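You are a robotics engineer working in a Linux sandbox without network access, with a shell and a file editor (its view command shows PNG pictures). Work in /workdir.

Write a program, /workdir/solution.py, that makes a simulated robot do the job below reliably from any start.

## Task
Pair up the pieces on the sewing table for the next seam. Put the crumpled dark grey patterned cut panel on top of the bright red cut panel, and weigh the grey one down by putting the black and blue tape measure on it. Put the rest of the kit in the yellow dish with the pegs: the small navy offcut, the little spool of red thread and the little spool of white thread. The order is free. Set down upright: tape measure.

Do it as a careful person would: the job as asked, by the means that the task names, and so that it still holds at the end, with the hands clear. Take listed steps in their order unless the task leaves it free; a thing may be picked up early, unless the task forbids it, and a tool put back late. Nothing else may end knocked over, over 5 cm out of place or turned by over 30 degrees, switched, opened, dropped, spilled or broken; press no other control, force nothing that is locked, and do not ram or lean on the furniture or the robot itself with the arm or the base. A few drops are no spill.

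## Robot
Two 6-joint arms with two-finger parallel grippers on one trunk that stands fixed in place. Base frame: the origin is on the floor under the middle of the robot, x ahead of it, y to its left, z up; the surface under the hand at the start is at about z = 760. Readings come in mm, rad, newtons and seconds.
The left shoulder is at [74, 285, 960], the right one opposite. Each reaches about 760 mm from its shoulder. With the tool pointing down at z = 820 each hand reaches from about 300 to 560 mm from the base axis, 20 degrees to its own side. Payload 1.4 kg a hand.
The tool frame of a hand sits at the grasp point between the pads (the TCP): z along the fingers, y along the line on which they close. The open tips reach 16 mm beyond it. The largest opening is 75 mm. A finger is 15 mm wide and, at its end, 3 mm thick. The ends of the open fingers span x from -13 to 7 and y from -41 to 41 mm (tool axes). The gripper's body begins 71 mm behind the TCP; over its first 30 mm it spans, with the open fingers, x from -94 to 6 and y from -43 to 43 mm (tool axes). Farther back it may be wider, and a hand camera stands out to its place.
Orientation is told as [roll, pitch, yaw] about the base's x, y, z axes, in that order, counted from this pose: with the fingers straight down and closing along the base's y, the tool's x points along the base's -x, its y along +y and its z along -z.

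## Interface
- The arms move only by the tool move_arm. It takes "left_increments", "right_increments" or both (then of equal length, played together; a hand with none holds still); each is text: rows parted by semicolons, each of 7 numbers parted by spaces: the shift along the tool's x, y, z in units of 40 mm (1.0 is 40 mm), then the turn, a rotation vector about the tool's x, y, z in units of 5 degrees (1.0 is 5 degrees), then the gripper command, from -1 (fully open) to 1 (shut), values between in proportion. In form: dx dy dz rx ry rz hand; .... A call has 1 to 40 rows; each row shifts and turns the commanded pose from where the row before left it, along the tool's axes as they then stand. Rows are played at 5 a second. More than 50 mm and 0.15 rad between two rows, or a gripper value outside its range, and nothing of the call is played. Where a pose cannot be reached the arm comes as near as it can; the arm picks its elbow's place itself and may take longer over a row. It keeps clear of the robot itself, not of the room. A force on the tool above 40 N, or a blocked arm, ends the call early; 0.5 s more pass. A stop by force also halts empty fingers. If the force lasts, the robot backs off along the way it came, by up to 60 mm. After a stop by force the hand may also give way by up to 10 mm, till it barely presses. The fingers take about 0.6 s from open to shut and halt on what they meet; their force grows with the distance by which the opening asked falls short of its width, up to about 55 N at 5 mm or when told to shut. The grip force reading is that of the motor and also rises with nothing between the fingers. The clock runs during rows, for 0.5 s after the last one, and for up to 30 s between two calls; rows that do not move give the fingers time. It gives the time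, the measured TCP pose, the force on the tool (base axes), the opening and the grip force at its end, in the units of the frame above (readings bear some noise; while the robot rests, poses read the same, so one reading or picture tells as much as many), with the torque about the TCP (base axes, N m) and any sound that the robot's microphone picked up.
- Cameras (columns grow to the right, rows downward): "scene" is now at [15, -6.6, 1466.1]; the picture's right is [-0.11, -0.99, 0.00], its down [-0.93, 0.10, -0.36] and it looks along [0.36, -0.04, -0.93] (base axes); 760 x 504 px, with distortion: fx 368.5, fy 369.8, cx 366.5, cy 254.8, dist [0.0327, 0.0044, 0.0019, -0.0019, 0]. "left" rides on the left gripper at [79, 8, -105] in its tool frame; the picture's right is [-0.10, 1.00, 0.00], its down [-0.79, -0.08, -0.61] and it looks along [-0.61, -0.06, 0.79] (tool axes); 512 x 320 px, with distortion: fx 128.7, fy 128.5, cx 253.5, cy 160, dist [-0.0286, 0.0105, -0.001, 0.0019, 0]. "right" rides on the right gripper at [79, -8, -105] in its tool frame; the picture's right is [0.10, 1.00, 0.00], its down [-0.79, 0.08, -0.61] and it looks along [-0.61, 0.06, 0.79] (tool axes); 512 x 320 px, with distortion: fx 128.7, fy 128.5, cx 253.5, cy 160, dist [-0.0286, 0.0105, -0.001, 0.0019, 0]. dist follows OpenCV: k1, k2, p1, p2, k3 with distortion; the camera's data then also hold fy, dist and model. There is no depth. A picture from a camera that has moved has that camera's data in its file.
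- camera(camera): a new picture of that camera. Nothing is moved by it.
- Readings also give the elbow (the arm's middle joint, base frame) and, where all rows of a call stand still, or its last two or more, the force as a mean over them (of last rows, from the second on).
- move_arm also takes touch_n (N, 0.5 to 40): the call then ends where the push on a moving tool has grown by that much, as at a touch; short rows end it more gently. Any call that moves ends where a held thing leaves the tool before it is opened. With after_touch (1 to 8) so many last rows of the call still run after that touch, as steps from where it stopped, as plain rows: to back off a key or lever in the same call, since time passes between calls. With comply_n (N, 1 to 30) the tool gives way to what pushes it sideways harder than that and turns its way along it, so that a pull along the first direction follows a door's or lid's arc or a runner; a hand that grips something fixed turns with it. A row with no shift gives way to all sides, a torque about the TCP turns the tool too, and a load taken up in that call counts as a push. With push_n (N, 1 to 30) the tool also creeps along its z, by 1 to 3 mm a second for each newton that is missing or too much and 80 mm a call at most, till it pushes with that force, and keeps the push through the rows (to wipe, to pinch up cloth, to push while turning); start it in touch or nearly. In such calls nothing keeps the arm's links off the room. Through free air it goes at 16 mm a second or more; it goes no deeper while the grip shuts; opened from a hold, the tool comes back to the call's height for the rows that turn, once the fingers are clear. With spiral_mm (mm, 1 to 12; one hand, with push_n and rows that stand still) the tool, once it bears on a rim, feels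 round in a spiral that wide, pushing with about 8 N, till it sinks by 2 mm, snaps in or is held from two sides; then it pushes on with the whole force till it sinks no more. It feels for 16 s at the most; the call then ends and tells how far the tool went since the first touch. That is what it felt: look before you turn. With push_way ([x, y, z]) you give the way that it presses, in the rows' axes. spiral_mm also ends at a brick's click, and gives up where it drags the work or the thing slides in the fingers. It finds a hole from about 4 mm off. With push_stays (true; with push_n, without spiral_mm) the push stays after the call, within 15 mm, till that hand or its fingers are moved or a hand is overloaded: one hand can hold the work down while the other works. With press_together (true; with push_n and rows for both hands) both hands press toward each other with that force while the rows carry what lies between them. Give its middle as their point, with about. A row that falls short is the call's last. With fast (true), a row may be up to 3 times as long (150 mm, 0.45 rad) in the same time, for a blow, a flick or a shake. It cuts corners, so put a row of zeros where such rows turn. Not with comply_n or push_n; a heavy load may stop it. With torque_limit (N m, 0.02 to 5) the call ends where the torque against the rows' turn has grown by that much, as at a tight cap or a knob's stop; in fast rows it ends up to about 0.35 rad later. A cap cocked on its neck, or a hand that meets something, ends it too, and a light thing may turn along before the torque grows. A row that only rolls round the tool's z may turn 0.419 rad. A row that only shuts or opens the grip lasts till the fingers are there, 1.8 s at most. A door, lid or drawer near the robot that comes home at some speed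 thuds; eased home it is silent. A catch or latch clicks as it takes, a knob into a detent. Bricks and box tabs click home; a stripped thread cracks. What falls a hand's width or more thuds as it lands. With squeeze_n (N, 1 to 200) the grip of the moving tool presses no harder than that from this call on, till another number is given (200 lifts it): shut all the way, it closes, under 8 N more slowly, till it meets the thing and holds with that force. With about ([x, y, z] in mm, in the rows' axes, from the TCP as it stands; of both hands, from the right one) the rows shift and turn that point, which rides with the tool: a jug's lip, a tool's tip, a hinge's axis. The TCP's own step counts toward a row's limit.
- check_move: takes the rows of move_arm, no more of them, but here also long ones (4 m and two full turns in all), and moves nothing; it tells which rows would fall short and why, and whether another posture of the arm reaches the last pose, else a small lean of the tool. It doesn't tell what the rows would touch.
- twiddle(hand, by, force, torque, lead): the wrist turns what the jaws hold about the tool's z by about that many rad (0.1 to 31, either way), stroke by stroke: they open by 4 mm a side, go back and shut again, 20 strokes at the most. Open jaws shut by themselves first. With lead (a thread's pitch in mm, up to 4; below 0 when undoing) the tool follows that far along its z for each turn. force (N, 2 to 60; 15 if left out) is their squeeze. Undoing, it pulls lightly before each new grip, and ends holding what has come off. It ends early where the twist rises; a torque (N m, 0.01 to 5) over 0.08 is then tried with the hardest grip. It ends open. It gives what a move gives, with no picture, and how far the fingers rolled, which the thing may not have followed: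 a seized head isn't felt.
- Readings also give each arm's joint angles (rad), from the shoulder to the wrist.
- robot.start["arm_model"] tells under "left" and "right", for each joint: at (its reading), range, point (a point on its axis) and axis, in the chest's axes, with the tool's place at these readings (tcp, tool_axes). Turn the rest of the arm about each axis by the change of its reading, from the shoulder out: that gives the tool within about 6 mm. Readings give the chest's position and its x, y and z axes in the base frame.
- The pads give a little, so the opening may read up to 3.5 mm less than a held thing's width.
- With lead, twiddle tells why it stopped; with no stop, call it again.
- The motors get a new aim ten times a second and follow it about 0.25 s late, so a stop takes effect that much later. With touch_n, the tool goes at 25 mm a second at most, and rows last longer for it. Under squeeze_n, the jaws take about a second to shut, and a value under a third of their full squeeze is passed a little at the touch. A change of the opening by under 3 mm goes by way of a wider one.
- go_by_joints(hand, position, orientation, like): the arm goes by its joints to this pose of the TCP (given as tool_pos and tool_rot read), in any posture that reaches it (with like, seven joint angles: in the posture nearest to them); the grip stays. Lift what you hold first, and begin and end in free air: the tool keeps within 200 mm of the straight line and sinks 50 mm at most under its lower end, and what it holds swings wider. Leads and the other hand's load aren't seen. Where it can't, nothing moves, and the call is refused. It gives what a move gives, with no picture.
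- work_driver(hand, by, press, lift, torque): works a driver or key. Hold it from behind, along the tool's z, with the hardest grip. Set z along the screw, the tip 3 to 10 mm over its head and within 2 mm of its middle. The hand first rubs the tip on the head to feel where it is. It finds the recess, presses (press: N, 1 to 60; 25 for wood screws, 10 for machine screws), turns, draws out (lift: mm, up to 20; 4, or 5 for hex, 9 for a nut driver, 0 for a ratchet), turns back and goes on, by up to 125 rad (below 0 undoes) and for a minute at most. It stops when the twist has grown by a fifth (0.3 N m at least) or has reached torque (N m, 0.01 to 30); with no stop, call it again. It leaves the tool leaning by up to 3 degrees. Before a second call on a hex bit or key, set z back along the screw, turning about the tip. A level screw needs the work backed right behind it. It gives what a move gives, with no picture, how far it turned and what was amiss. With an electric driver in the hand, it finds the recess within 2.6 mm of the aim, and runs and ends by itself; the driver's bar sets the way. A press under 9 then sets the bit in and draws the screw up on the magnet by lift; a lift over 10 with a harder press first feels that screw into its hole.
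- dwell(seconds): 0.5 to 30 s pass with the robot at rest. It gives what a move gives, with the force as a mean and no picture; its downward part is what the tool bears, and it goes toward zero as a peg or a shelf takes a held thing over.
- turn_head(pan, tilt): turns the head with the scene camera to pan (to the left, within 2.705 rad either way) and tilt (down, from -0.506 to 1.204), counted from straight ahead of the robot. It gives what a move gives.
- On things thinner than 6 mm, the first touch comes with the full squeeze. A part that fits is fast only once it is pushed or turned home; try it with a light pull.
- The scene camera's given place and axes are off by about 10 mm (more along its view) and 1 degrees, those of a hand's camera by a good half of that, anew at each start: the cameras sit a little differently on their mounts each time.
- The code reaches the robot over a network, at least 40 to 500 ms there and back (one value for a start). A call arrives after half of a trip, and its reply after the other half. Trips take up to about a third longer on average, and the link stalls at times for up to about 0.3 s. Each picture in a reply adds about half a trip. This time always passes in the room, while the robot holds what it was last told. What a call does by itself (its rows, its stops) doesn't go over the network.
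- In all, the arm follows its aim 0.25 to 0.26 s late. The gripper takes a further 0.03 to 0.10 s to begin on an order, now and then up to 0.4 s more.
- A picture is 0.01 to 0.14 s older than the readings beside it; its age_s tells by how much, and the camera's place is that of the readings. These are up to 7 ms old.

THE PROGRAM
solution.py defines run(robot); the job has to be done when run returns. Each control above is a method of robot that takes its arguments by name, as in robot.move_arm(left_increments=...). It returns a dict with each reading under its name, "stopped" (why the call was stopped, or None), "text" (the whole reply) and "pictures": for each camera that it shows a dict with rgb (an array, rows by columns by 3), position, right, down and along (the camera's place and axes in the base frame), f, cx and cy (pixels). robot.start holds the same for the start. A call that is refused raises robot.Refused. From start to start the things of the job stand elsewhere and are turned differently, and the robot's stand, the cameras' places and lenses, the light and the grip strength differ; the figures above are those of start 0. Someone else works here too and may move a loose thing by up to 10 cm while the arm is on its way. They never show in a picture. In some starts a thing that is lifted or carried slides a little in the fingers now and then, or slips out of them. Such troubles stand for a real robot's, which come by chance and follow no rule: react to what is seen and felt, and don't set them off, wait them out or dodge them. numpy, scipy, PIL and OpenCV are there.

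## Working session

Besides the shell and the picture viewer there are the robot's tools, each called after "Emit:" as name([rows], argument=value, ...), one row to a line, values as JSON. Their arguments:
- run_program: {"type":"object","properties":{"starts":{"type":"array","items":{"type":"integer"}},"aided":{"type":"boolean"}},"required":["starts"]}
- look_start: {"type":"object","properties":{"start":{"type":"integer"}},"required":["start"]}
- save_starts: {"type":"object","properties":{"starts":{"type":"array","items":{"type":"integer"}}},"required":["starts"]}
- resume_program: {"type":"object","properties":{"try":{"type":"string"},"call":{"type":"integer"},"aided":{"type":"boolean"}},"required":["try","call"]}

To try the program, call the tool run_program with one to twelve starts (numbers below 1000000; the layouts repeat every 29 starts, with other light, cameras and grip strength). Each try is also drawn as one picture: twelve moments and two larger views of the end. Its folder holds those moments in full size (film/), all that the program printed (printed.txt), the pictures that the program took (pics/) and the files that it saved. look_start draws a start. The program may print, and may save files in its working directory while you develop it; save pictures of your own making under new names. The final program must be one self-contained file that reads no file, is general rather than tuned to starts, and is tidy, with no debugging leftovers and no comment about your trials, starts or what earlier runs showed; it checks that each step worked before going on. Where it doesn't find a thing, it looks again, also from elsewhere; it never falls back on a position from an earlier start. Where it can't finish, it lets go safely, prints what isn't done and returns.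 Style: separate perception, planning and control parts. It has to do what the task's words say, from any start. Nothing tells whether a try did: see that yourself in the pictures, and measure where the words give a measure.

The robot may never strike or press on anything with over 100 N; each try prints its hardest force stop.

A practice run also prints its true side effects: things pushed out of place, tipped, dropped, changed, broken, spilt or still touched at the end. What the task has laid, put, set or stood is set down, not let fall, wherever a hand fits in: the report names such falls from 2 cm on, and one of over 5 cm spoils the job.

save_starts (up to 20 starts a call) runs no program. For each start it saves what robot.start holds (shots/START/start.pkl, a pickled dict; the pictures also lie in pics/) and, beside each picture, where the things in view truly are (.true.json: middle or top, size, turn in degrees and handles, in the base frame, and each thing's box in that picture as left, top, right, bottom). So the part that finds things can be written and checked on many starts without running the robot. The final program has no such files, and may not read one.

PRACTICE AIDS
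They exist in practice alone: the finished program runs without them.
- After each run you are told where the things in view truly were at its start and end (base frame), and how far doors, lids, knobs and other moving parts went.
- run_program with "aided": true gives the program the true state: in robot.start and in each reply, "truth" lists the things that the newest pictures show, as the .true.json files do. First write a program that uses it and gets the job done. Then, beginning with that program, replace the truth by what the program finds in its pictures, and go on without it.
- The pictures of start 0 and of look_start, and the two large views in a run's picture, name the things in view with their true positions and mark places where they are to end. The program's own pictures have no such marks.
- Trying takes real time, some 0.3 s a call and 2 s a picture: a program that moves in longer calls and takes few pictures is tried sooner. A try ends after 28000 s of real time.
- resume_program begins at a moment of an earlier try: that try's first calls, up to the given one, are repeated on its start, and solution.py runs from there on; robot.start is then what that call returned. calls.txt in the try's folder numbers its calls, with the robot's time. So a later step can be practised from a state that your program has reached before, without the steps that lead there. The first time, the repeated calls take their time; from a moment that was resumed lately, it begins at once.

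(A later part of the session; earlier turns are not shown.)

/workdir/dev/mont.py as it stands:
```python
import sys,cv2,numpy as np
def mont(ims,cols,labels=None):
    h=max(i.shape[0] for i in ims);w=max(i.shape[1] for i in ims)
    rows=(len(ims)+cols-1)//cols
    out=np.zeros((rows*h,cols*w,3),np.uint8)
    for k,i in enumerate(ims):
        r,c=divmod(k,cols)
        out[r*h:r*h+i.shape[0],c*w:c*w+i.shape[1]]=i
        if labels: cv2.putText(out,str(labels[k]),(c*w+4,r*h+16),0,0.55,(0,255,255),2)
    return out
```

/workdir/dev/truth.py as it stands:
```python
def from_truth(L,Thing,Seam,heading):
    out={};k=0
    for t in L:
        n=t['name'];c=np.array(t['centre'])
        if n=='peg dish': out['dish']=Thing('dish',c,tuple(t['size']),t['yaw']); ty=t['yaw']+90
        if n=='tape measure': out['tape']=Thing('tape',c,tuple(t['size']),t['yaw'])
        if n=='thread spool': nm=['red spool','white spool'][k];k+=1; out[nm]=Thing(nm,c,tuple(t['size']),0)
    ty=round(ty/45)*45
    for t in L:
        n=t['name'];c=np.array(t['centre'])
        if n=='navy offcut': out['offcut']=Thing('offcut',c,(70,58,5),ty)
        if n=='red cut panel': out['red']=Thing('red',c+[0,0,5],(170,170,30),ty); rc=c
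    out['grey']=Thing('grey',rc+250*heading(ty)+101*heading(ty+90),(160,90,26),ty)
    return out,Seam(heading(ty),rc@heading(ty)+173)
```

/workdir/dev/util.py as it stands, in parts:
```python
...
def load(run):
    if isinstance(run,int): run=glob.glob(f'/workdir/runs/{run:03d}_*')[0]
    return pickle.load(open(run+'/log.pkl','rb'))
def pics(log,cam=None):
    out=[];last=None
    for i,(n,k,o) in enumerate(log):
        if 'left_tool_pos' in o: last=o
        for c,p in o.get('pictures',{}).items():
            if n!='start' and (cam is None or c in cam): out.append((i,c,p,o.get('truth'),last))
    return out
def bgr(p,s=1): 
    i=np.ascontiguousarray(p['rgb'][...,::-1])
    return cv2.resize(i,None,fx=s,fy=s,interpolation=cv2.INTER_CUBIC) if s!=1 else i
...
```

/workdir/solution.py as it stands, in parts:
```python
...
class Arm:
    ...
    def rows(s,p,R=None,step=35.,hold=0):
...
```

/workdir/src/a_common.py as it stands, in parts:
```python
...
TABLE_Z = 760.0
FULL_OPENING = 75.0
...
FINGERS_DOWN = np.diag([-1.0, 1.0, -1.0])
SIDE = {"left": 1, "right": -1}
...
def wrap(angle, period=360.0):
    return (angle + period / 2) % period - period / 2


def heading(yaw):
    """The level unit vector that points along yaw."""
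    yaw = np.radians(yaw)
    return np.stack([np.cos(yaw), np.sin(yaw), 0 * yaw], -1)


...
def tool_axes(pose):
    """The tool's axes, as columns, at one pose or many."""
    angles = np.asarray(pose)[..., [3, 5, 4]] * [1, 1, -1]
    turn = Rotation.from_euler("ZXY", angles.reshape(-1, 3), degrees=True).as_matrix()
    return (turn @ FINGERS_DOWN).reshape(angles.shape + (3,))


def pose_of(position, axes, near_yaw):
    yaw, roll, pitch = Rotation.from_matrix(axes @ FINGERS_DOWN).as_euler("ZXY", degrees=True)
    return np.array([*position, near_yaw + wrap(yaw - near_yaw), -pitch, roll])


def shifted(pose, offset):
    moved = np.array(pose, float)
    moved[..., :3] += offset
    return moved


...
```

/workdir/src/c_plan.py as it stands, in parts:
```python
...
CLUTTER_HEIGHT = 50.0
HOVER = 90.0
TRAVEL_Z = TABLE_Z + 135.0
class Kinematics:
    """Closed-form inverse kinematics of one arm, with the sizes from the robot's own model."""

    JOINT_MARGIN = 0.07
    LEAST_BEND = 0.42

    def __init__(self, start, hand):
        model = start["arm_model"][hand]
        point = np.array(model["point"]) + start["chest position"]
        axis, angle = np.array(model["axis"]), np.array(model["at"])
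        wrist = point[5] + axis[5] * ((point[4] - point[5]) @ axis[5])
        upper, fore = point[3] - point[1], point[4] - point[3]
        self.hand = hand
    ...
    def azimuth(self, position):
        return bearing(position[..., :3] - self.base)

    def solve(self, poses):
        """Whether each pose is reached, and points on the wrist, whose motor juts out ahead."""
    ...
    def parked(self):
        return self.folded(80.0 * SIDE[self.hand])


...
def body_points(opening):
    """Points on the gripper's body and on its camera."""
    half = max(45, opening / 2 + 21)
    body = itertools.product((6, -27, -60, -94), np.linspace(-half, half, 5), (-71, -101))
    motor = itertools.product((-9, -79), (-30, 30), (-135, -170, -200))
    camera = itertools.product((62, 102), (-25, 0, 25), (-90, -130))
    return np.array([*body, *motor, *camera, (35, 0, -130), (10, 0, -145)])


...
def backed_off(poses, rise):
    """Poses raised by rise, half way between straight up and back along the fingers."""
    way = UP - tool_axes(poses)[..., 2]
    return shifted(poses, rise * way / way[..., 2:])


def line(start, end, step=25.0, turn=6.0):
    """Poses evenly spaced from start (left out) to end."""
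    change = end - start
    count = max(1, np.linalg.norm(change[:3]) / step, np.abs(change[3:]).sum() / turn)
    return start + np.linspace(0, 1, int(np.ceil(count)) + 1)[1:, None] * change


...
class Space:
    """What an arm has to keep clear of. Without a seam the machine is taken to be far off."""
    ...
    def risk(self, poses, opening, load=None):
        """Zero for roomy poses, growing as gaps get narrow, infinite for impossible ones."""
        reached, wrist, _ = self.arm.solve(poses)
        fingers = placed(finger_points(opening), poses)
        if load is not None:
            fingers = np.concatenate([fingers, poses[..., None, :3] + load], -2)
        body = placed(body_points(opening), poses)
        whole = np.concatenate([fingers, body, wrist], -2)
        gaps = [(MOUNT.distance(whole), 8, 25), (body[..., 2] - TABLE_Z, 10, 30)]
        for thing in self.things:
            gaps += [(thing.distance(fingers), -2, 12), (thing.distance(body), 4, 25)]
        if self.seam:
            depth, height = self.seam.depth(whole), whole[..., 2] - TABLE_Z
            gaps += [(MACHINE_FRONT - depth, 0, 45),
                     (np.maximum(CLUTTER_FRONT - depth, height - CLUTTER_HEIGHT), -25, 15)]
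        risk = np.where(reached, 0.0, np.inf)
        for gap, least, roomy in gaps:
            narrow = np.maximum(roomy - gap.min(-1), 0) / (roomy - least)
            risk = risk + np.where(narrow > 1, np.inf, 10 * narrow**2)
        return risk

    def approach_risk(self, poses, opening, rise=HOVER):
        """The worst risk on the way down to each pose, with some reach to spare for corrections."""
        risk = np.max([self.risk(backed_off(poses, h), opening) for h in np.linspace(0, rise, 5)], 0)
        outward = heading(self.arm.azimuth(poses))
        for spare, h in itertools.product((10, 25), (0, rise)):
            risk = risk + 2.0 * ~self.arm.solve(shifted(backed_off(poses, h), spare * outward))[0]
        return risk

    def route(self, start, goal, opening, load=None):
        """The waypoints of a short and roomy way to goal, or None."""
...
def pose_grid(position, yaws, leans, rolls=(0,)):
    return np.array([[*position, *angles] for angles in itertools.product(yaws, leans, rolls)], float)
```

View /workdir/view/a.png

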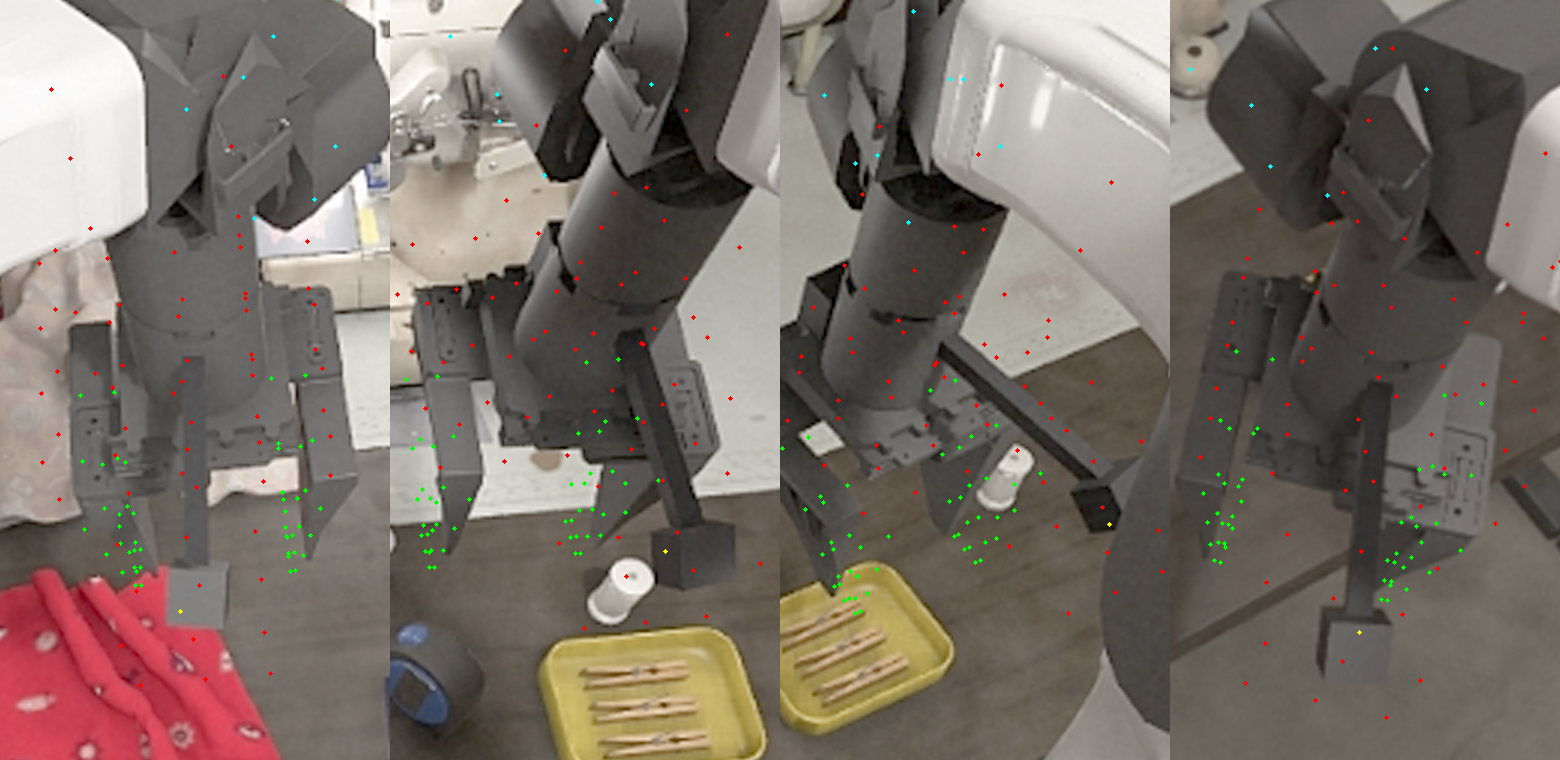

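```bash
cd /workdir; python3 - <<'E'
s=open('src/c_plan.py').read()
s=s.replace("itertools.product((62, 102), (-25, 0, 25), (-90, -130))","itertools.product((72, 102), (-22, 0, 22), (-100, -130))")
s=s.replace("""            depth, height = self.seam.depth(whole), whole[..., 2] - TABLE_Z
""","""            far = np.linalg.norm((whole - self.arm.base)[..., :2], axis=-1) > OWN_SPACE
            depth = np.where(far, self.seam.depth(whole), -np.inf)
            height = whole[..., 2] - TABLE_Z
""")
s=s.replace("HOVER = 90.0","OWN_SPACE = 395.0        # the radius that a folded arm sweeps\nHOVER = 90.0").replace("LEAST_BEND = 0.42","LEAST_BEND = 0.36")
open('src/c_plan.py','w').write(s)
E
cat > src/d_control.py <<'E'


# ======================================================================================
# Control
# ======================================================================================


class StepFailed(Exception):
    """A step did not work out; the job looks again before it goes on."""


class Link:
    """The robot, with its latest readings."""

    def __init__(self, robot):
        self.robot = robot
        self.readings = robot.start

    def move(self, rows, **options):
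        """Plays rows of equal number, given for each hand."""
        texts = {f"{hand}_increments": "; ".join(" ".join(f"{v:.5f}" for v in row) for row in part)
                 for hand, part in rows.items()}
        self.readings = self.robot.move_arm(**texts, **options)

    def picture(self, camera):
        return self.robot.camera(camera=camera)["pictures"][camera]


class Arm:
    """Moves one hand, and keeps track of the pose that it was last told."""

    MOST_ROWS = 40

    def __init__(self, link, hand):
        self.link, self.hand = link, hand
        self.kinematics = Kinematics(link.readings, hand)
        self.command = self.pose
        self.opening = FULL_OPENING

    def reading(self, name):
        return np.array(self.link.readings[f"{self.hand}_{name}"])

    @property
    def pose(self):
        position = self.reading("tool_pos")
        axes = Rotation.from_euler("xyz", self.reading("tool_rot")).as_matrix() @ FINGERS_DOWN
        return pose_of(position, axes, self.kinematics.azimuth(position))

    @property
    def width(self):
        return float(self.reading("gripper_width"))

    def row(self, start, end):
        axes = tool_axes(start)
        turn = Rotation.from_matrix(axes.T @ tool_axes(end)).as_rotvec(degrees=True)
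        return [*((end - start)[:3] @ axes / 40), *(turn / 5), 1 - 2 * self.opening / FULL_OPENING]

    def play(self, poses, **options):
        for first in range(0, len(poses), self.MOST_ROWS):
            part = [self.command, *poses[first:first + self.MOST_ROWS]]
            self.link.move({self.hand: [self.row(a, b) for a, b in zip(part, part[1:])]}, **options)
            reply = self.link.readings
            if reply["stopped"] or "short by" in reply["text"]:
                self.command = self.pose
                raise StepFailed(reply["stopped"] or f"the {self.hand} arm fell short")
            self.command = np.array(part[-1], float)

    def move(self, *waypoints, speed=150.0, **options):
        """Goes through the waypoints at speed (mm a second)."""
        corners = [self.command, *waypoints]
        self.play(np.concatenate([line(a, b, speed / 5, 7.5) for a, b in zip(corners, corners[1:])]),
                  **options)

    def settle(self, target, speed=75.0, tolerance=2.5):
        """Goes to target and makes up for the lag of the soft joints."""
        self.move(target, speed=speed)
        for _ in range(2):
            miss = (target - self.pose)[:3]
            if np.linalg.norm(miss) < tolerance or np.linalg.norm(miss) > 25:
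                break
            aim = shifted(self.command, 0.9 * miss)
            if not self.kinematics.solve(aim)[0]:
                break
            self.move(aim, speed=speed)

    def grip(self, opening, **options):
        self.opening = opening
        self.play([self.command], **options)

    def park(self):
        """Draws the hand in, high over the table, and swings it out of the head camera's view."""
        kinematics = self.kinematics
        first = kinematics.azimuth(self.command)
        self.move(*map(kinematics.folded, np.linspace(first, kinematics.parked[3], 5)), speed=200)
E
cat > dev/log.py <<'E'


import pickle as _pickle, time as _time, traceback as _tb
np.set_printoptions(precision=1,suppress=True,linewidth=160)
class _Log:
    def __init__(s,robot): s.r=robot; s.start=robot.start; s.log=[('start',{},robot.start)]
    def __getattr__(s,n):
        f=getattr(s.r,n)
        if n=='Refused': return f
        def g(**k):
            o=f(**k); s.log.append((n,k,o)); return o
        return g
    def save(s): _pickle.dump([(n,k,dict(o)) for n,k,o in s.log],open('log.pkl','wb'))
_run=run
def run(robot):
    global LOG
    LOG=r=_Log(robot); t0=_time.time()
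    try: _run(r)
    finally: r.save(); print('real',round(_time.time()-t0))
E
cat > dev/e4.py <<'E'
def run(robot):
    link=Link(robot); A={h:Arm(link,h) for h in SIDE}
    for a in A.values(): a.park()
    robot.turn_head(pan=0,tilt=1.05)
    o=robot.camera(camera='scene'); T,seam=from_truth(o['truth'],Thing,Seam,heading)
    def snap(h,tag): link.picture(h); robot.log[-1][1]['tag']=tag
    for n in ('tape','red spool','white spool','offcut','dish','grey'):
      try:
        h='left' if n=='grey' else 'right'; a=A[h];K=a.kinematics
        if n=='grey': A['right'].park()
        sp=Space(K,[t for m,t in T.items() if m!=n],None if n=='grey' else seam)
        c=T[n].centre+[0,0,{'tape':5,'offcut':30,'dish':45,'grey':45}.get(n,10)]
        if n=='grey': c=c-45*heading(T[n].yaw)
        az=K.azimuth(c)
        yaws=az+np.arange(-90,91,15)
        if n in('tape',): yaws=az+wrap(np.array([0,180])+T[n].yaw-az)
        if n=='grey': yaws=[T[n].yaw]
        G=pose_grid(c,yaws,range(0,56,3),(-10,0,10))
        G=shifted(G,-8*np.clip((G[:,4:5]-30)/15,0,1)*tool_axes(G)[...,2])
        r=sp.approach_risk(G,75,70);cost=r+abs(G[:,3]-az)/60+abs(G[:,4]-(25 if n=='tape' else 10))/15+abs(G[:,5])/5
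        g=G[cost.argmin()];print(n,g,r[cost.argmin()])
        if not np.isfinite(cost.min()): continue
        up=backed_off(g,HOVER)
        w=sp.route(a.command,up,75)
        if w is None: print('no route'); continue
        a.move(*w,speed=200);snap(h,n+' 90')
        if n in ('dish','grey'):
            a.grip(0);snap(h,'shut');a.grip(75)
        a.settle(backed_off(g,45));snap(h,n+' 45')
        a.settle(g);snap(h,n+' 0')
        a.move(up)
      except StepFailed as e: print('FAIL',n,e,link.readings['text'][-500:]); a.move(backed_off(a.command,80))
E
cat src/a_common.py src/c_plan.py src/d_control.py dev/truth.py dev/e4.py dev/log.py > solution.py; python3 -c "import solution"
```

```text
(no output)
```

Emit:
run_program(starts=[2,5,8,9,13,21], aided=true)

```text
start 2: the program ran to its end; ended at 94 s after 66 calls; force stops 0; side effects: none; picture: runs/007_start2/film.png
truly, at the start (base frame, mm): grey cut panel middle [582.0, 181.0, 769.0], its own corners [[505.0, 232.0, 760.0], [500.0, 130.0, 760.0], [653.0, 134.0, 760.0], [665.0, 215.0, 761.0]], 59% lying open; red cut panel middle [332.0, 80.0, 770.0], its own corners [[247.0, 133.0, 760.0], [263.0, -43.0, 760.0], [423.0, 29.0, 761.0], [416.0, 162.0, 760.0]], 55% lying open; tape measure middle [345.0, -215.0, 793.0], turned -93.0 degrees; navy offcut middle [290.0, -143.0, 762.0], its own corners [[252.0, -114.0, 760.0], [258.0, -173.0, 762.0], [327.0, -173.0, 760.0], [321.0, -115.0, 767.0]], 100% lying open; peg dish middle [335.0, -336.0, 772.0], turned -90.0 degrees; thread spool middle [489.0, -206.0, 781.0], turned 98.0 degrees; thread spool middle [397.0, -495.0, 781.0], turned -179.0 degrees; clothes peg middle [309.0, -336.0, 769.0], turned -90.0 degrees; clothes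 peg middle [335.0, -336.0, 769.0], turned -90.0 degrees; clothes peg middle [361.0, -336.0, 769.0], turned -90.0 degrees; left needle tension knob middle [608.0, -403.0, 1031.0], turned to 90.0 degrees (shut 0.0, open 180.0); middle needle tension knob middle [608.0, -425.0, 979.0], turned to 90.0 degrees (shut 0.0, open 180.0); phone middle [605.0, -224.0, 818.0], turned 90.0 degrees; right needle tension knob middle [614.0, -445.0, 936.0], turned to 90.0 degrees (shut 0.0, open 180.0); spreader tension knob middle [613.0, -458.0, 889.0], turned to 90.0 degrees (shut 0.0, open 180.0); looper cover door middle [626.0, -346.0, 812.0], turned to -0.0 degrees (shut 0.0, open 80.0)
truly, at the end (base frame, mm): grey cut panel middle [582.0, 181.0, 769.0], its own corners [[505.0, 232.0, 760.0], [500.0, 130.0, 760.0], [653.0, 134.0, 760.0], [665.0, 215.0, 761.0]], 59% lying open; red cut panel middle [332.0, 80.0, 770.0], its own corners [[247.0, 133.0, 760.0], [263.0, -43.0, 760.0], [423.0, 29.0, 761.0], [416.0, 162.0, 760.0]], 55% lying open; tape measure middle [345.0, -215.0, 793.0], turned -93.0 degrees; navy offcut middle [290.0, -143.0, 762.0], its own corners [[252.0, -114.0, 760.0], [258.0, -173.0, 762.0], [327.0, -173.0, 760.0], [321.0, -115.0, 767.0]], 100% lying open; peg dish middle [335.0, -336.0, 772.0], turned -90.0 degrees; thread spool middle [489.0, -206.0, 781.0], turned 98.0 degrees; thread spool middle [397.0, -495.0, 781.0], turned -179.0 degrees; phone connector middle [553.0, 251.0, 763.0], turned -90.0 degrees; charging cable middle [708.0, 250.0, 799.0]; small printed cut panel middle [685.0, 108.0, 768.0], its own corners [[616.0, 162.0, 791.0], [602.0, 56.0, 760.0], [755.0, 64.0, 761.0], [756.0, 187.0, 773.0]], 60% lying open; pair of shorts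 middle [640.0, 36.0, 773.0], its own corners (two of the hem, then the upper outer ends) [[463.0, 150.0, 762.0], [476.0, -105.0, 763.0], [810.0, -28.0, 792.0], [812.0, 124.0, 778.0]], the middle of its top edge [807.0, 46.0, 768.0], 67% lying open; large thread cone middle [687.0, 352.0, 1004.0], turned -90.0 degrees; mottled offcut middle [704.0, 362.0, 772.0], its own corners [[639.0, 395.0, 760.0], [637.0, 326.0, 766.0], [757.0, 326.0, 795.0], [759.0, 422.0, 762.0]], 54% lying open; narrow printed cut panel middle [731.0, 9.0, 770.0], its own corners [[653.0, 82.0, 769.0], [680.0, -62.0, 785.0], [805.0, -38.0, 791.0], [782.0, 68.0, 783.0]], 56% lying open; phone charger middle [822.0, 222.0, 818.0], turned -62.0 degrees; extension socket block middle [822.0, 222.0, 774.0], turned -62.0 degrees
truly, parts that move: left needle tension knob turns from 0 (shut) to 180 (open) degrees: 90 at the start, 90 to 90 on the way, 90 at the end; middle needle tension knob turns from 0 (shut) to 180 (open) degrees: 90 at the start, 90 to 90 on the way, 90 at the end; right needle tension knob turns from 0 (shut) to 180 (open) degrees: 90 at the start, 90 to 90 on the way, 90 at the end; spreader tension knob turns from 0 (shut) to 180 (open) degrees: 90 at the start, 90 to 90 on the way, 90 at the end; looper cover door turns from 0 (shut) to 80 (open) degrees: -0 at the start, -0 to -0 on the way, -0 at the end; motor switch turns from 0 (shut) to 44 (open) degrees: -0 at the start, -0 to -0 on the way, -0 at the end; lamp switch turns from 0 (shut) to 44 (open) degrees: 44 at the start, 44 to 44 on the way, 44 at the end; looper tension knob turns from 0 (shut) to 180 (open) degrees: 90 at the start, 90 to 90 on the way, 90 at the end
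tape [ 345. -215.  798.   87.   24.    0.] 0.0
red spool [ 486.8 -208.   794.7   42.4   39.     0. ] 0.057934436418985644
white spool [ 397. -495.  791.  -30.    9.    0.] 0.0
offcut [ 290.  -143.   792.    49.3   12.     0. ] 0.04688476449741137
dish [ 335.  -336.   817.    -7.5    9.     0. ] 0.0
grey [537. 181. 815.   0.  15.   0.] 0.0
real 152

start 5: the program ran to its end; ended at 96 s after 65 calls; force stops 0; side effects: none; picture: runs/007_start5/film.png
truly, at the start (base frame, mm): grey cut panel middle [632.0, 231.0, 769.0], its own corners [[555.0, 282.0, 760.0], [550.0, 180.0, 760.0], [703.0, 184.0, 760.0], [715.0, 265.0, 761.0]], 59% lying open; red cut panel middle [382.0, 130.0, 770.0], its own corners [[297.0, 183.0, 760.0], [313.0, 7.0, 760.0], [473.0, 79.0, 761.0], [466.0, 212.0, 760.0]], 55% lying open; tape measure middle [508.0, -85.0, 793.0], turned -173.0 degrees; navy offcut middle [340.0, -93.0, 762.0], its own corners [[302.0, -64.0, 760.0], [308.0, -123.0, 762.0], [377.0, -123.0, 760.0], [371.0, -65.0, 767.0]], 100% lying open; peg dish middle [385.0, -273.0, 772.0], turned -90.0 degrees; thread spool middle [515.0, -273.0, 781.0], turned 158.0 degrees; thread spool middle [490.0, -459.0, 781.0], turned -134.0 degrees; clothes peg middle [359.0, -273.0, 769.0], turned -90.0 degrees; clothes peg middle [385.0, -273.0, 769.0], turned -90.0 degrees; clothes peg middle [411.0, -273.0, 769.0], turned -90.0 degrees; left needle tension knob middle [658.0, -353.0, 1031.0], turned to 90.0 degrees (shut 0.0, open 180.0); middle needle tension knob middle [658.0, -375.0, 979.0], turned to 90.0 degrees (shut 0.0, open 180.0); phone middle [655.0, -174.0, 818.0], turned 90.0 degrees; right needle tension knob middle [664.0, -395.0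, 936.0], turned to 90.0 degrees (shut 0.0, open 180.0); spreader tension knob middle [663.0, -408.0, 889.0], turned to 90.0 degrees (shut 0.0, open 180.0); folded steel cover middle [643.0, -278.0, 764.0], turned -90.0 degrees
truly, at the end (base frame, mm): grey cut panel middle [632.0, 231.0, 769.0], its own corners [[555.0, 282.0, 760.0], [550.0, 180.0, 760.0], [703.0, 184.0, 760.0], [715.0, 265.0, 761.0]], 59% lying open; red cut panel middle [382.0, 130.0, 770.0], its own corners [[297.0, 183.0, 760.0], [313.0, 7.0, 760.0], [473.0, 79.0, 761.0], [466.0, 212.0, 760.0]], 55% lying open; tape measure middle [508.0, -85.0, 793.0], turned -173.0 degrees; navy offcut middle [340.0, -93.0, 762.0], its own corners [[302.0, -64.0, 760.0], [308.0, -123.0, 762.0], [377.0, -123.0, 760.0], [371.0, -65.0, 767.0]], 100% lying open; peg dish middle [385.0, -273.0, 772.0], turned -90.0 degrees; thread spool middle [515.0, -273.0, 781.0], turned 158.0 degrees; thread spool middle [490.0, -459.0, 781.0], turned -134.0 degrees; phone connector middle [603.0, 301.0, 763.0], turned -90.0 degrees; small printed cut panel middle [735.0, 157.0, 768.0], its own corners [[666.0, 211.0, 791.0], [652.0, 106.0, 760.0], [805.0, 114.0, 761.0], [806.0, 237.0, 773.0]], 60% lying open; charging cable middle [758.0, 300.0, 799.0]; pair of shorts middle [690.0, 86.0, 773.0], its own corners (two of the hem, then the upper outer ends) [[513.0, 200.0, 762.0], [526.0, -55.0, 763.0], [860.0, 22.0, 792.0], [862.0, 174.0, 778.0]], the middle of its top edge [857.0, 96.0, 768.0], 67% lying open; large thread cone middle [737.0, 402.0, 1004.0], turned -90.0 degrees; mottled offcut middle [754.0, 412.0, 772.0], its own corners [[689.0, 445.0, 760.0], [687.0, 376.0, 766.0], [807.0, 376.0, 795.0], [809.0, 472.0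, 762.0]], 54% lying open; narrow printed cut panel middle [781.0, 59.0, 770.0], its own corners [[703.0, 132.0, 769.0], [730.0, -12.0, 785.0], [855.0, 11.0, 791.0], [832.0, 117.0, 783.0]], 56% lying open; phone charger middle [872.0, 272.0, 818.0], turned -62.0 degrees; extension socket block middle [872.0, 272.0, 774.0], turned -62.0 degrees
truly, parts that move: left needle tension knob turns from 0 (shut) to 180 (open) degrees: 90 at the start, 90 to 90 on the way, 90 at the end; middle needle tension knob turns from 0 (shut) to 180 (open) degrees: 90 at the start, 90 to 90 on the way, 90 at the end; right needle tension knob turns from 0 (shut) to 180 (open) degrees: 90 at the start, 90 to 90 on the way, 90 at the end; spreader tension knob turns from 0 (shut) to 180 (open) degrees: 90 at the start, 90 to 90 on the way, 90 at the end; motor switch turns from 0 (shut) to 44 (open) degrees: -0 at the start, -0 to -0 on the way, -0 at the end; lamp switch turns from 0 (shut) to 44 (open) degrees: 44 at the start, 44 to 44 on the way, 44 at the end; needle bar slides from 0 (shut) to 18 (open) mm: 0 at the start, 0 to 0 on the way, 0 at the end; presser foot slides from 0 (shut) to 8 (open) mm: -0 at the start, -0 to -0 on the way, -0 at the end
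tape [508. -85. 798.   7.  24.   0.] 0.0
red spool [ 515.  -273.   791.     3.4   21.     0. ] 0.1980419983275078
white spool [ 490.  -459.   791.   -20.3   12.     0. ] 0.17405339798019812
offcut [340.  -93.  792.   36.5   9.    0. ] 0.0
dish [ 385.  -273.   817.     4.8    9.     0. ] 0.0
grey [587. 231. 815.   0.  21.   0.] 0.0
real 167

start 8: the program ran to its end; ended at 83 s after 66 calls; force stops 0; side effects: none; picture: runs/007_start8/film.png
truly, at the start (base frame, mm): grey cut panel middle [582.0, 181.0, 769.0], its own corners [[505.0, 232.0, 760.0], [500.0, 130.0, 760.0], [653.0, 134.0, 760.0], [665.0, 215.0, 761.0]], 59% lying open; red cut panel middle [332.0, 80.0, 770.0], its own corners [[247.0, 133.0, 760.0], [263.0, -43.0, 760.0], [423.0, 29.0, 761.0], [416.0, 162.0, 760.0]], 55% lying open; tape measure middle [481.0, -357.0, 793.0], turned 93.0 degrees; navy offcut middle [290.0, -143.0, 762.0], its own corners [[252.0, -114.0, 760.0], [258.0, -173.0, 762.0], [327.0, -173.0, 760.0], [321.0, -115.0, 767.0]], 100% lying open; peg dish middle [335.0, -436.0, 772.0], turned -90.0 degrees; thread spool middle [484.0, -445.0, 781.0], turned 176.0 degrees; thread spool middle [457.0, -541.0, 781.0], turned -80.0 degrees; clothes peg middle [309.0, -436.0, 769.0], turned -90.0 degrees; clothes peg middle [335.0, -436.0, 769.0], turned -90.0 degrees; clothes peg middle [361.0, -436.0, 769.0], turned -90.0 degrees; left needle tension knob middle [608.0, -403.0, 1031.0], turned to 90.0 degrees (shut 0.0, open 180.0); middle needle tension knob middle [608.0, -425.0, 979.0], turned to 90.0 degrees (shut 0.0, open 180.0); phone middle [605.0, -224.0, 818.0], turned 90.0 degrees; right needle tension knob middle [614.0, -445.0, 936.0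], turned to 90.0 degrees (shut 0.0, open 180.0); spreader tension knob middle [613.0, -458.0, 889.0], turned to 90.0 degrees (shut 0.0, open 180.0); folded steel cover middle [593.0, -328.0, 764.0], turned -90.0 degrees
truly, at the end (base frame, mm): grey cut panel middle [582.0, 181.0, 769.0], its own corners [[505.0, 232.0, 760.0], [500.0, 130.0, 760.0], [653.0, 134.0, 760.0], [665.0, 215.0, 761.0]], 59% lying open; red cut panel middle [332.0, 80.0, 770.0], its own corners [[247.0, 133.0, 760.0], [263.0, -43.0, 760.0], [423.0, 29.0, 761.0], [416.0, 162.0, 760.0]], 55% lying open; tape measure middle [481.0, -357.0, 793.0], turned 93.0 degrees; navy offcut middle [290.0, -143.0, 762.0], its own corners [[252.0, -114.0, 760.0], [258.0, -173.0, 762.0], [327.0, -173.0, 760.0], [321.0, -115.0, 767.0]], 100% lying open; peg dish middle [335.0, -436.0, 772.0], turned -90.0 degrees; thread spool middle [484.0, -445.0, 781.0], turned 176.0 degrees; thread spool middle [457.0, -541.0, 781.0], turned -80.0 degrees; phone connector middle [553.0, 251.0, 763.0], turned -90.0 degrees; charging cable middle [708.0, 250.0, 799.0]; small printed cut panel middle [685.0, 108.0, 768.0], its own corners [[616.0, 162.0, 791.0], [602.0, 56.0, 760.0], [755.0, 64.0, 761.0], [756.0, 187.0, 773.0]], 60% lying open; pair of shorts middle [640.0, 36.0, 773.0], its own corners (two of the hem, then the upper outer ends) [[463.0, 150.0, 762.0], [476.0, -105.0, 763.0], [810.0, -28.0, 792.0], [812.0, 124.0, 778.0]], the middle of its top edge [807.0, 46.0, 768.0], 67% lying open; large thread cone middle [687.0, 352.0, 1004.0], turned -90.0 degrees; mottled offcut middle [704.0, 362.0, 772.0], its own corners [[639.0, 395.0, 760.0], [637.0, 326.0, 766.0], [757.0, 326.0, 795.0], [759.0, 422.0,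 762.0]], 54% lying open; narrow printed cut panel middle [731.0, 9.0, 770.0], its own corners [[653.0, 82.0, 769.0], [680.0, -62.0, 785.0], [805.0, -38.0, 791.0], [782.0, 68.0, 783.0]], 56% lying open; clothes peg middle [309.0, -436.0, 769.0], turned -90.0 degrees; phone charger middle [822.0, 222.0, 818.0], turned -62.0 degrees
truly, parts that move: left needle tension knob turns from 0 (shut) to 180 (open) degrees: 90 at the start, 90 to 90 on the way, 90 at the end; middle needle tension knob turns from 0 (shut) to 180 (open) degrees: 90 at the start, 90 to 90 on the way, 90 at the end; right needle tension knob turns from 0 (shut) to 180 (open) degrees: 90 at the start, 90 to 90 on the way, 90 at the end; spreader tension knob turns from 0 (shut) to 180 (open) degrees: 90 at the start, 90 to 90 on the way, 90 at the end; motor switch turns from 0 (shut) to 44 (open) degrees: -0 at the start, -0 to -0 on the way, -0 at the end; lamp switch turns from 0 (shut) to 44 (open) degrees: 44 at the start, 44 to 44 on the way, 44 at the end; looper cover door turns from 0 (shut) to 80 (open) degrees: -0 at the start, -0 to -0 on the way, -0 at the end; looper tension knob turns from 0 (shut) to 180 (open) degrees: 90 at the start, 90 to 90 on the way, 90 at the end
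tape [ 481. -357.  798.  -87.   24.   10.] 0.4629820172122622
red spool [ 482.3 -447.5  794.7   56.1   39.     0. ] 0.01424186821512112
white spool [ 457.  -541.   791.   -31.3   18.     0. ] 0.023483662803366362
offcut [ 290.  -143.   792.    34.3    6.     0. ] 0.00438518247550839
dish [ 335.  -436.   817.   -26.3    9.     0. ] 0.0
grey [537. 181. 815.   0.  15.   0.] 0.0
real 155

start 9: the program ran to its end; ended at 75 s after 66 calls; force stops 0; side effects: none; picture: runs/007_start9/film.png
truly, at the start (base frame, mm): grey cut panel middle [682.0, 81.0, 769.0], its own corners [[605.0, 132.0, 760.0], [600.0, 30.0, 760.0], [753.0, 34.0, 760.0], [765.0, 115.0, 761.0]], 59% lying open; red cut panel middle [432.0, -20.0, 770.0], its own corners [[347.0, 33.0, 760.0], [363.0, -143.0, 760.0], [523.0, -71.0, 761.0], [516.0, 62.0, 760.0]], 55% lying open; tape measure middle [545.0, -281.0, 793.0], turned -127.0 degrees; navy offcut middle [390.0, -243.0, 762.0], its own corners [[352.0, -214.0, 760.0], [358.0, -273.0, 762.0], [427.0, -273.0, 760.0], [421.0, -215.0, 767.0]], 100% lying open; peg dish middle [394.0, -380.0, 772.0], turned -90.0 degrees; thread spool middle [536.0, -374.0, 781.0], turned 45.0 degrees; thread spool middle [588.0, -361.0, 781.0], turned -68.0 degrees; clothes peg middle [368.0, -380.0, 769.0], turned -90.0 degrees; clothes peg middle [394.0, -380.0, 769.0], turned -90.0 degrees; clothes peg middle [420.0, -380.0, 769.0], turned -90.0 degrees
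truly, at the end (base frame, mm): grey cut panel middle [682.0, 81.0, 769.0], its own corners [[605.0, 132.0, 760.0], [600.0, 30.0, 760.0], [753.0, 34.0, 760.0], [765.0, 115.0, 761.0]], 59% lying open; red cut panel middle [432.0, -20.0, 770.0], its own corners [[347.0, 33.0, 760.0], [363.0, -143.0, 760.0], [523.0, -71.0, 761.0], [516.0, 62.0, 760.0]], 55% lying open; tape measure middle [545.0, -281.0, 793.0], turned -127.0 degrees; navy offcut middle [390.0, -243.0, 762.0], its own corners [[352.0, -214.0, 760.0], [358.0, -273.0, 762.0], [427.0, -273.0, 760.0], [421.0, -215.0, 767.0]], 100% lying open; peg dish middle [394.0, -380.0, 772.0], turned -90.0 degrees; thread spool middle [536.0, -374.0, 781.0], turned 45.0 degrees; thread spool middle [588.0, -361.0, 781.0], turned -68.0 degrees; phone connector middle [653.0, 151.0, 763.0], turned -90.0 degrees; small printed cut panel middle [785.0, 8.0, 768.0], its own corners [[716.0, 62.0, 791.0], [702.0, -44.0, 760.0], [855.0, -36.0, 761.0], [856.0, 87.0, 773.0]], 60% lying open; pair of shorts middle [740.0, -64.0, 773.0], its own corners (two of the hem, then the upper outer ends) [[563.0, 50.0, 762.0], [576.0, -205.0, 763.0], [910.0, -128.0, 792.0], [912.0, 24.0, 778.0]], the middle of its top edge [907.0, -54.0, 768.0], 67% lying open; charging cable middle [808.0, 150.0, 799.0]; large thread cone middle [787.0, 252.0, 1004.0], turned -90.0 degrees; mottled offcut middle [804.0, 262.0, 772.0], its own corners [[739.0, 295.0, 760.0], [737.0, 226.0, 766.0], [857.0, 226.0, 795.0], [859.0, 322.0, 762.0]], 54% lying open; narrow printed cut panel middle [831.0, -91.0, 770.0], its own corners [[753.0, -18.0, 769.0], [780.0, -162.0, 785.0], [905.0, -138.0, 791.0], [882.0, -32.0, 783.0]], 56% lying open; phone charger middle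 [922.0, 122.0, 818.0], turned -62.0 degrees; large thread cone middle [899.0, 221.0, 1012.0], turned -90.0 degrees
truly, parts that move: motor switch turns from 0 (shut) to 44 (open) degrees: -0 at the start, -0 to -0 on the way, -0 at the end; looper cover door turns from 0 (shut) to 80 (open) degrees: -0 at the start, -0 to -0 on the way, -0 at the end; needle bar slides from 0 (shut) to 18 (open) mm: 0 at the start, 0 to 0 on the way, 0 at the end; presser foot slides from 0 (shut) to 8 (open) mm: -0 at the start, -0 to -0 on the way, -0 at the end; middle needle tension knob turns from 0 (shut) to 180 (open) degrees: 90 at the start, 90 to 90 on the way, 90 at the end; right needle tension knob turns from 0 (shut) to 180 (open) degrees: 90 at the start, 90 to 90 on the way, 90 at the end; spreader tension knob turns from 0 (shut) to 180 (open) degrees: 90 at the start, 90 to 90 on the way, 90 at the end; looper tension knob turns from 0 (shut) to 180 (open) degrees: 90 at the start, 90 to 90 on the way, 90 at the end
tape [ 545. -281.  798.   53.   24.    0.] 0.0
red spool [ 536.  -374.   791.     6.2   12.     0. ] 0.4513055405262644
white spool [ 588.  -361.   791.    -6.6   30.     0. ] 0.08569127229375939
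offcut [ 390.  -243.   792.     9.8    9.     0. ] 0.0
dish [ 394.  -380.   817.   -13.5    9.     0. ] 0.0
grey [632.7  81.  819.8   0.   42.    0. ] 0.0
real 149

start 13: the program ran to its end; ended at 82 s after 65 calls; force stops 0; side effects: none; picture: runs/007_start13/film.png
truly, at the start (base frame, mm): grey cut panel middle [582.0, 181.0, 769.0], its own corners [[505.0, 232.0, 760.0], [500.0, 130.0, 760.0], [653.0, 134.0, 760.0], [665.0, 215.0, 761.0]], 59% lying open; red cut panel middle [332.0, 80.0, 770.0], its own corners [[247.0, 133.0, 760.0], [263.0, -43.0, 760.0], [423.0, 29.0, 761.0], [416.0, 162.0, 760.0]], 55% lying open; tape measure middle [498.0, -187.0, 793.0], turned 97.0 degrees; navy offcut middle [290.0, -143.0, 762.0], its own corners [[252.0, -114.0, 760.0], [258.0, -173.0, 762.0], [327.0, -173.0, 760.0], [321.0, -115.0, 767.0]], 100% lying open; peg dish middle [335.0, -412.0, 772.0], turned -90.0 degrees; thread spool middle [345.0, -318.0, 781.0], turned 103.0 degrees; thread spool middle [443.0, -453.0, 781.0], turned 138.0 degrees; clothes peg middle [309.0, -412.0, 769.0], turned -90.0 degrees; clothes peg middle [335.0, -412.0, 769.0], turned -90.0 degrees; clothes peg middle [361.0, -412.0, 769.0], turned -90.0 degrees; left needle tension knob middle [608.0, -403.0, 1031.0], turned to 90.0 degrees (shut 0.0, open 180.0); middle needle tension knob middle [608.0, -425.0, 979.0], turned to 90.0 degrees (shut 0.0, open 180.0); phone middle [605.0, -224.0, 818.0], turned 90.0 degrees; right needle tension knob middle [614.0, -445.0, 936.0], turned to 90.0 degrees (shut 0.0, open 180.0); spreader tension knob middle [613.0, -458.0, 889.0], turned to 90.0 degrees (shut 0.0, open 180.0); looper cover door middle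 [626.0, -346.0, 812.0], turned to -0.0 degrees (shut 0.0, open 80.0)
truly, at the end (base frame, mm): grey cut panel middle [582.0, 181.0, 769.0], its own corners [[505.0, 232.0, 760.0], [500.0, 130.0, 760.0], [653.0, 134.0, 760.0], [665.0, 215.0, 761.0]], 59% lying open; red cut panel middle [332.0, 80.0, 770.0], its own corners [[247.0, 133.0, 760.0], [263.0, -43.0, 760.0], [423.0, 29.0, 761.0], [416.0, 162.0, 760.0]], 55% lying open; tape measure middle [498.0, -187.0, 793.0], turned 97.0 degrees; navy offcut middle [290.0, -143.0, 762.0], its own corners [[252.0, -114.0, 760.0], [258.0, -173.0, 762.0], [327.0, -173.0, 760.0], [321.0, -115.0, 767.0]], 100% lying open; peg dish middle [335.0, -412.0, 772.0], turned -90.0 degrees; thread spool middle [345.0, -318.0, 781.0], turned 103.0 degrees; thread spool middle [443.0, -453.0, 781.0], turned 138.0 degrees; phone connector middle [553.0, 251.0, 763.0], turned -90.0 degrees; charging cable middle [708.0, 250.0, 799.0]; small printed cut panel middle [685.0, 107.0, 768.0], its own corners [[616.0, 161.0, 791.0], [602.0, 56.0, 760.0], [755.0, 64.0, 761.0], [756.0, 187.0, 773.0]], 60% lying open; pair of shorts middle [640.0, 36.0, 773.0], its own corners (two of the hem, then the upper outer ends) [[463.0, 150.0, 762.0], [476.0, -105.0, 763.0], [810.0, -28.0, 792.0], [812.0, 124.0, 778.0]], the middle of its top edge [807.0, 46.0, 768.0], 67% lying open; large thread cone middle [687.0, 352.0, 1004.0], turned -90.0 degrees; mottled offcut middle [704.0, 362.0, 772.0], its own corners [[639.0, 395.0, 760.0], [637.0, 326.0, 766.0], [757.0, 326.0, 795.0], [759.0, 422.0, 762.0]], 54% lying open; narrow printed cut panel middle [731.0, 9.0, 770.0], its own corners [[653.0, 82.0, 769.0], [680.0, -62.0, 785.0], [805.0, -39.0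, 791.0], [782.0, 67.0, 783.0]], 56% lying open; clothes peg middle [309.0, -412.0, 769.0], turned -90.0 degrees; phone charger middle [822.0, 222.0, 818.0], turned -62.0 degrees
truly, parts that move: left needle tension knob turns from 0 (shut) to 180 (open) degrees: 90 at the start, 90 to 90 on the way, 90 at the end; middle needle tension knob turns from 0 (shut) to 180 (open) degrees: 90 at the start, 90 to 90 on the way, 90 at the end; right needle tension knob turns from 0 (shut) to 180 (open) degrees: 90 at the start, 90 to 90 on the way, 90 at the end; spreader tension knob turns from 0 (shut) to 180 (open) degrees: 90 at the start, 90 to 90 on the way, 90 at the end; looper cover door turns from 0 (shut) to 80 (open) degrees: -0 at the start, -0 to -0 on the way, -0 at the end; motor switch turns from 0 (shut) to 44 (open) degrees: -0 at the start, -0 to -0 on the way, -0 at the end; lamp switch turns from 0 (shut) to 44 (open) degrees: 44 at the start, 44 to 44 on the way, 44 at the end; presser foot slides from 0 (shut) to 8 (open) mm: -0 at the start, -0 to -0 on the way, -0 at the end
tape [ 497.7 -186.2  799.3  -83.    33.    10. ] 2.8181782850877433
red spool [ 345.  -318.   791.    71.4    9.     0. ] 0.23127056458198192
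white spool [ 443.  -453.   791.   -21.8   15.     0. ] 0.0
offcut [ 290.  -143.   792.    34.3    6.     0. ] 0.004506042469836243
dish [ 335.  -412.   817.   -22.1    9.     0. ] 0.0
grey [537. 181. 815.   0.  15.   0.] 0.0
real 138

start 21: the program ran to its end; ended at 83 s after 67 calls; force stops 0; side effects: none; picture: runs/007_start21/film.png
truly, at the start (base frame, mm): grey cut panel middle [283.0, 540.0, 769.0], its own corners [[193.0, 521.0, 760.0], [262.0, 446.0, 760.0], [367.0, 557.0, 760.0], [318.0, 622.0, 761.0]], 59% lying open; red cut panel middle [179.0, 291.0, 770.0], its own corners [[81.0, 268.0, 760.0], [216.0, 155.0, 760.0], [278.0, 320.0, 761.0], [179.0, 409.0, 760.0]], 55% lying open; tape measure middle [435.0, 100.0, 793.0], turned -33.0 degrees; navy offcut middle [307.0, 104.0, 762.0], its own corners [[259.0, 98.0, 760.0], [305.0, 61.0, 762.0], [354.0, 109.0, 760.0], [308.0, 145.0, 767.0]], 100% lying open; peg dish middle [525.0, -51.0, 772.0], turned -45.0 degrees; thread spool middle [613.0, 43.0, 781.0], turned -171.0 degrees; thread spool middle [711.0, -97.0, 781.0], turned -148.0 degrees; pair of shorts middle [427.0, 478.0, 773.0], its own corners (two of the hem, then the upper outer ends) [[222.0, 434.0, 762.0], [410.0, 262.0, 763.0], [592.0, 553.0, 792.0], [486.0, 662.0, 778.0]], the middle of its top edge [538.0, 604.0, 768.0], 67% lying open; needle bar middle [594.0, 379.0, 883.0], slid to 0.0 (shut 0.0, open 18.0); presser foot middle [600.0, 386.0, 853.0], slid to -0.0 (shut 0.0, open 8.0); phone middle [586.0, 270.0, 818.0], turned 135.0 degrees; clothes peg middle [507.0, -70.0, 769.0], turned -45.0 degrees; small printed cut panel middle [408.0, 561.0, 768.0], its own corners [[321.0, 550.0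, 791.0], [386.0, 466.0, 760.0], [488.0, 580.0, 761.0], [402.0, 667.0, 773.0]], 60% lying open; presser foot lever middle [631.0, 447.0, 904.0], turned to -0.0 degrees (shut 0.0, open 70.0); clothes peg middle [525.0, -51.0, 769.0], turned -45.0 degrees; clothes peg middle [544.0, -33.0, 769.0], turned -45.0 degrees
truly, at the end (base frame, mm): grey cut panel middle [283.0, 540.0, 769.0], its own corners [[193.0, 521.0, 760.0], [262.0, 446.0, 760.0], [367.0, 557.0, 760.0], [318.0, 622.0, 761.0]], 59% lying open; red cut panel middle [179.0, 291.0, 770.0], its own corners [[81.0, 268.0, 760.0], [216.0, 155.0, 760.0], [278.0, 320.0, 761.0], [179.0, 409.0, 760.0]], 55% lying open; tape measure middle [435.0, 100.0, 793.0], turned -33.0 degrees; navy offcut middle [307.0, 104.0, 762.0], its own corners [[259.0, 98.0, 760.0], [305.0, 61.0, 762.0], [354.0, 109.0, 760.0], [308.0, 145.0, 767.0]], 100% lying open; peg dish middle [525.0, -51.0, 772.0], turned -45.0 degrees; thread spool middle [613.0, 43.0, 781.0], turned -171.0 degrees; thread spool middle [711.0, -97.0, 781.0], turned -148.0 degrees; phone connector middle [213.0, 569.0, 763.0], turned -45.0 degrees; small printed cut panel middle [408.0, 561.0, 768.0], its own corners [[321.0, 550.0, 791.0], [386.0, 466.0, 760.0], [488.0, 580.0, 761.0], [402.0, 667.0, 773.0]], 60% lying open; pair of shorts middle [427.0, 478.0, 773.0], its own corners (two of the hem, then the upper outer ends) [[222.0, 434.0, 762.0], [410.0, 262.0, 763.0], [592.0, 553.0, 792.0], [486.0, 662.0, 778.0]], the middle of its top edge [538.0, 604.0, 768.0], 67% lying open; charging cable middle [323.0, 678.0, 799.0]; mottled offcut middle [242.0, 754.0, 772.0], its own corners [[172.0, 731.0, 760.0], [220.0, 681.0, 766.0], [305.0, 766.0, 795.0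], [238.0, 836.0, 762.0]], 54% lying open; narrow printed cut panel middle [510.0, 524.0, 770.0], its own corners [[404.0, 520.0, 769.0], [525.0, 438.0, 785.0], [596.0, 542.0, 791.0], [505.0, 601.0, 783.0]], 56% lying open; phone charger middle [424.0, 738.0, 818.0], turned -17.0 degrees; large printed cut panel middle [493.0, 671.0, 767.0], its own corners [[376.0, 622.0, 760.0], [489.0, 550.0, 760.0], [605.0, 712.0, 760.0], [527.0, 774.0, 760.0]], 44% lying open; needle bar middle [594.0, 379.0, 883.0], slid to 0.0 (shut 0.0, open 18.0)
truly, parts that move: needle bar slides from 0 (shut) to 18 (open) mm: 0 at the start, 0 to 0 on the way, 0 at the end; presser foot slides from 0 (shut) to 8 (open) mm: -0 at the start, -0 to -0 on the way, -0 at the end; presser foot lever turns from 0 (shut) to 70 (open) degrees: -0 at the start, -0 to -0 on the way, -0 at the end; looper cover door turns from 0 (shut) to 80 (open) degrees: -0 at the start, -0 to -0 on the way, -0 at the end; looper tension knob turns from 0 (shut) to 180 (open) degrees: 90 at the start, 90 to 90 on the way, 90 at the end; spreader tension knob turns from 0 (shut) to 180 (open) degrees: 90 at the start, 90 to 90 on the way, 90 at the end; right needle tension knob turns from 0 (shut) to 180 (open) degrees: 90 at the start, 90 to 90 on the way, 90 at the end; middle needle tension knob turns from 0 (shut) to 180 (open) degrees: 90 at the start, 90 to 90 on the way, 90 at the end
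tape [435. 100. 798. -33.  27.  10.] 2.0
red spool [608.2  40.  796.7  31.8  45.    0. ] 6.609349083369286
white spool [ 705.7 -100.3  796.    32.3   51.     0. ] 6.653427335768819
offcut [307.  104.  792.   58.5   9.    0. ] 0.0
dish [525.  -51.  817.   28.1  21.    0. ] 0.0
grey [252.5 507.4 815.   45.    9.    0. ] 0.0
real 156
```

```bash
cd /workdir
python3 -c "
from dev.util import *
ims=[]
for s in (2,5,8,9,13,21):
    L=load(f'runs/007_start{s}')
    D={}
    for i,c,p,*_ in pics(L): D.setdefault(L[i][1].get('tag'),p)
    for t in ('tape 90','tape 45','red spool 90','white spool 45','white spool 0','offcut 0'):
        ims.append(cv2.resize(bgr(D[t])[10:180,170:340],None,fx=1.5,fy=1.5,interpolation=cv2.INTER_CUBIC))
cv2.imwrite('view/a.png',mont(ims,6))
"
```

```text
(no output)
```

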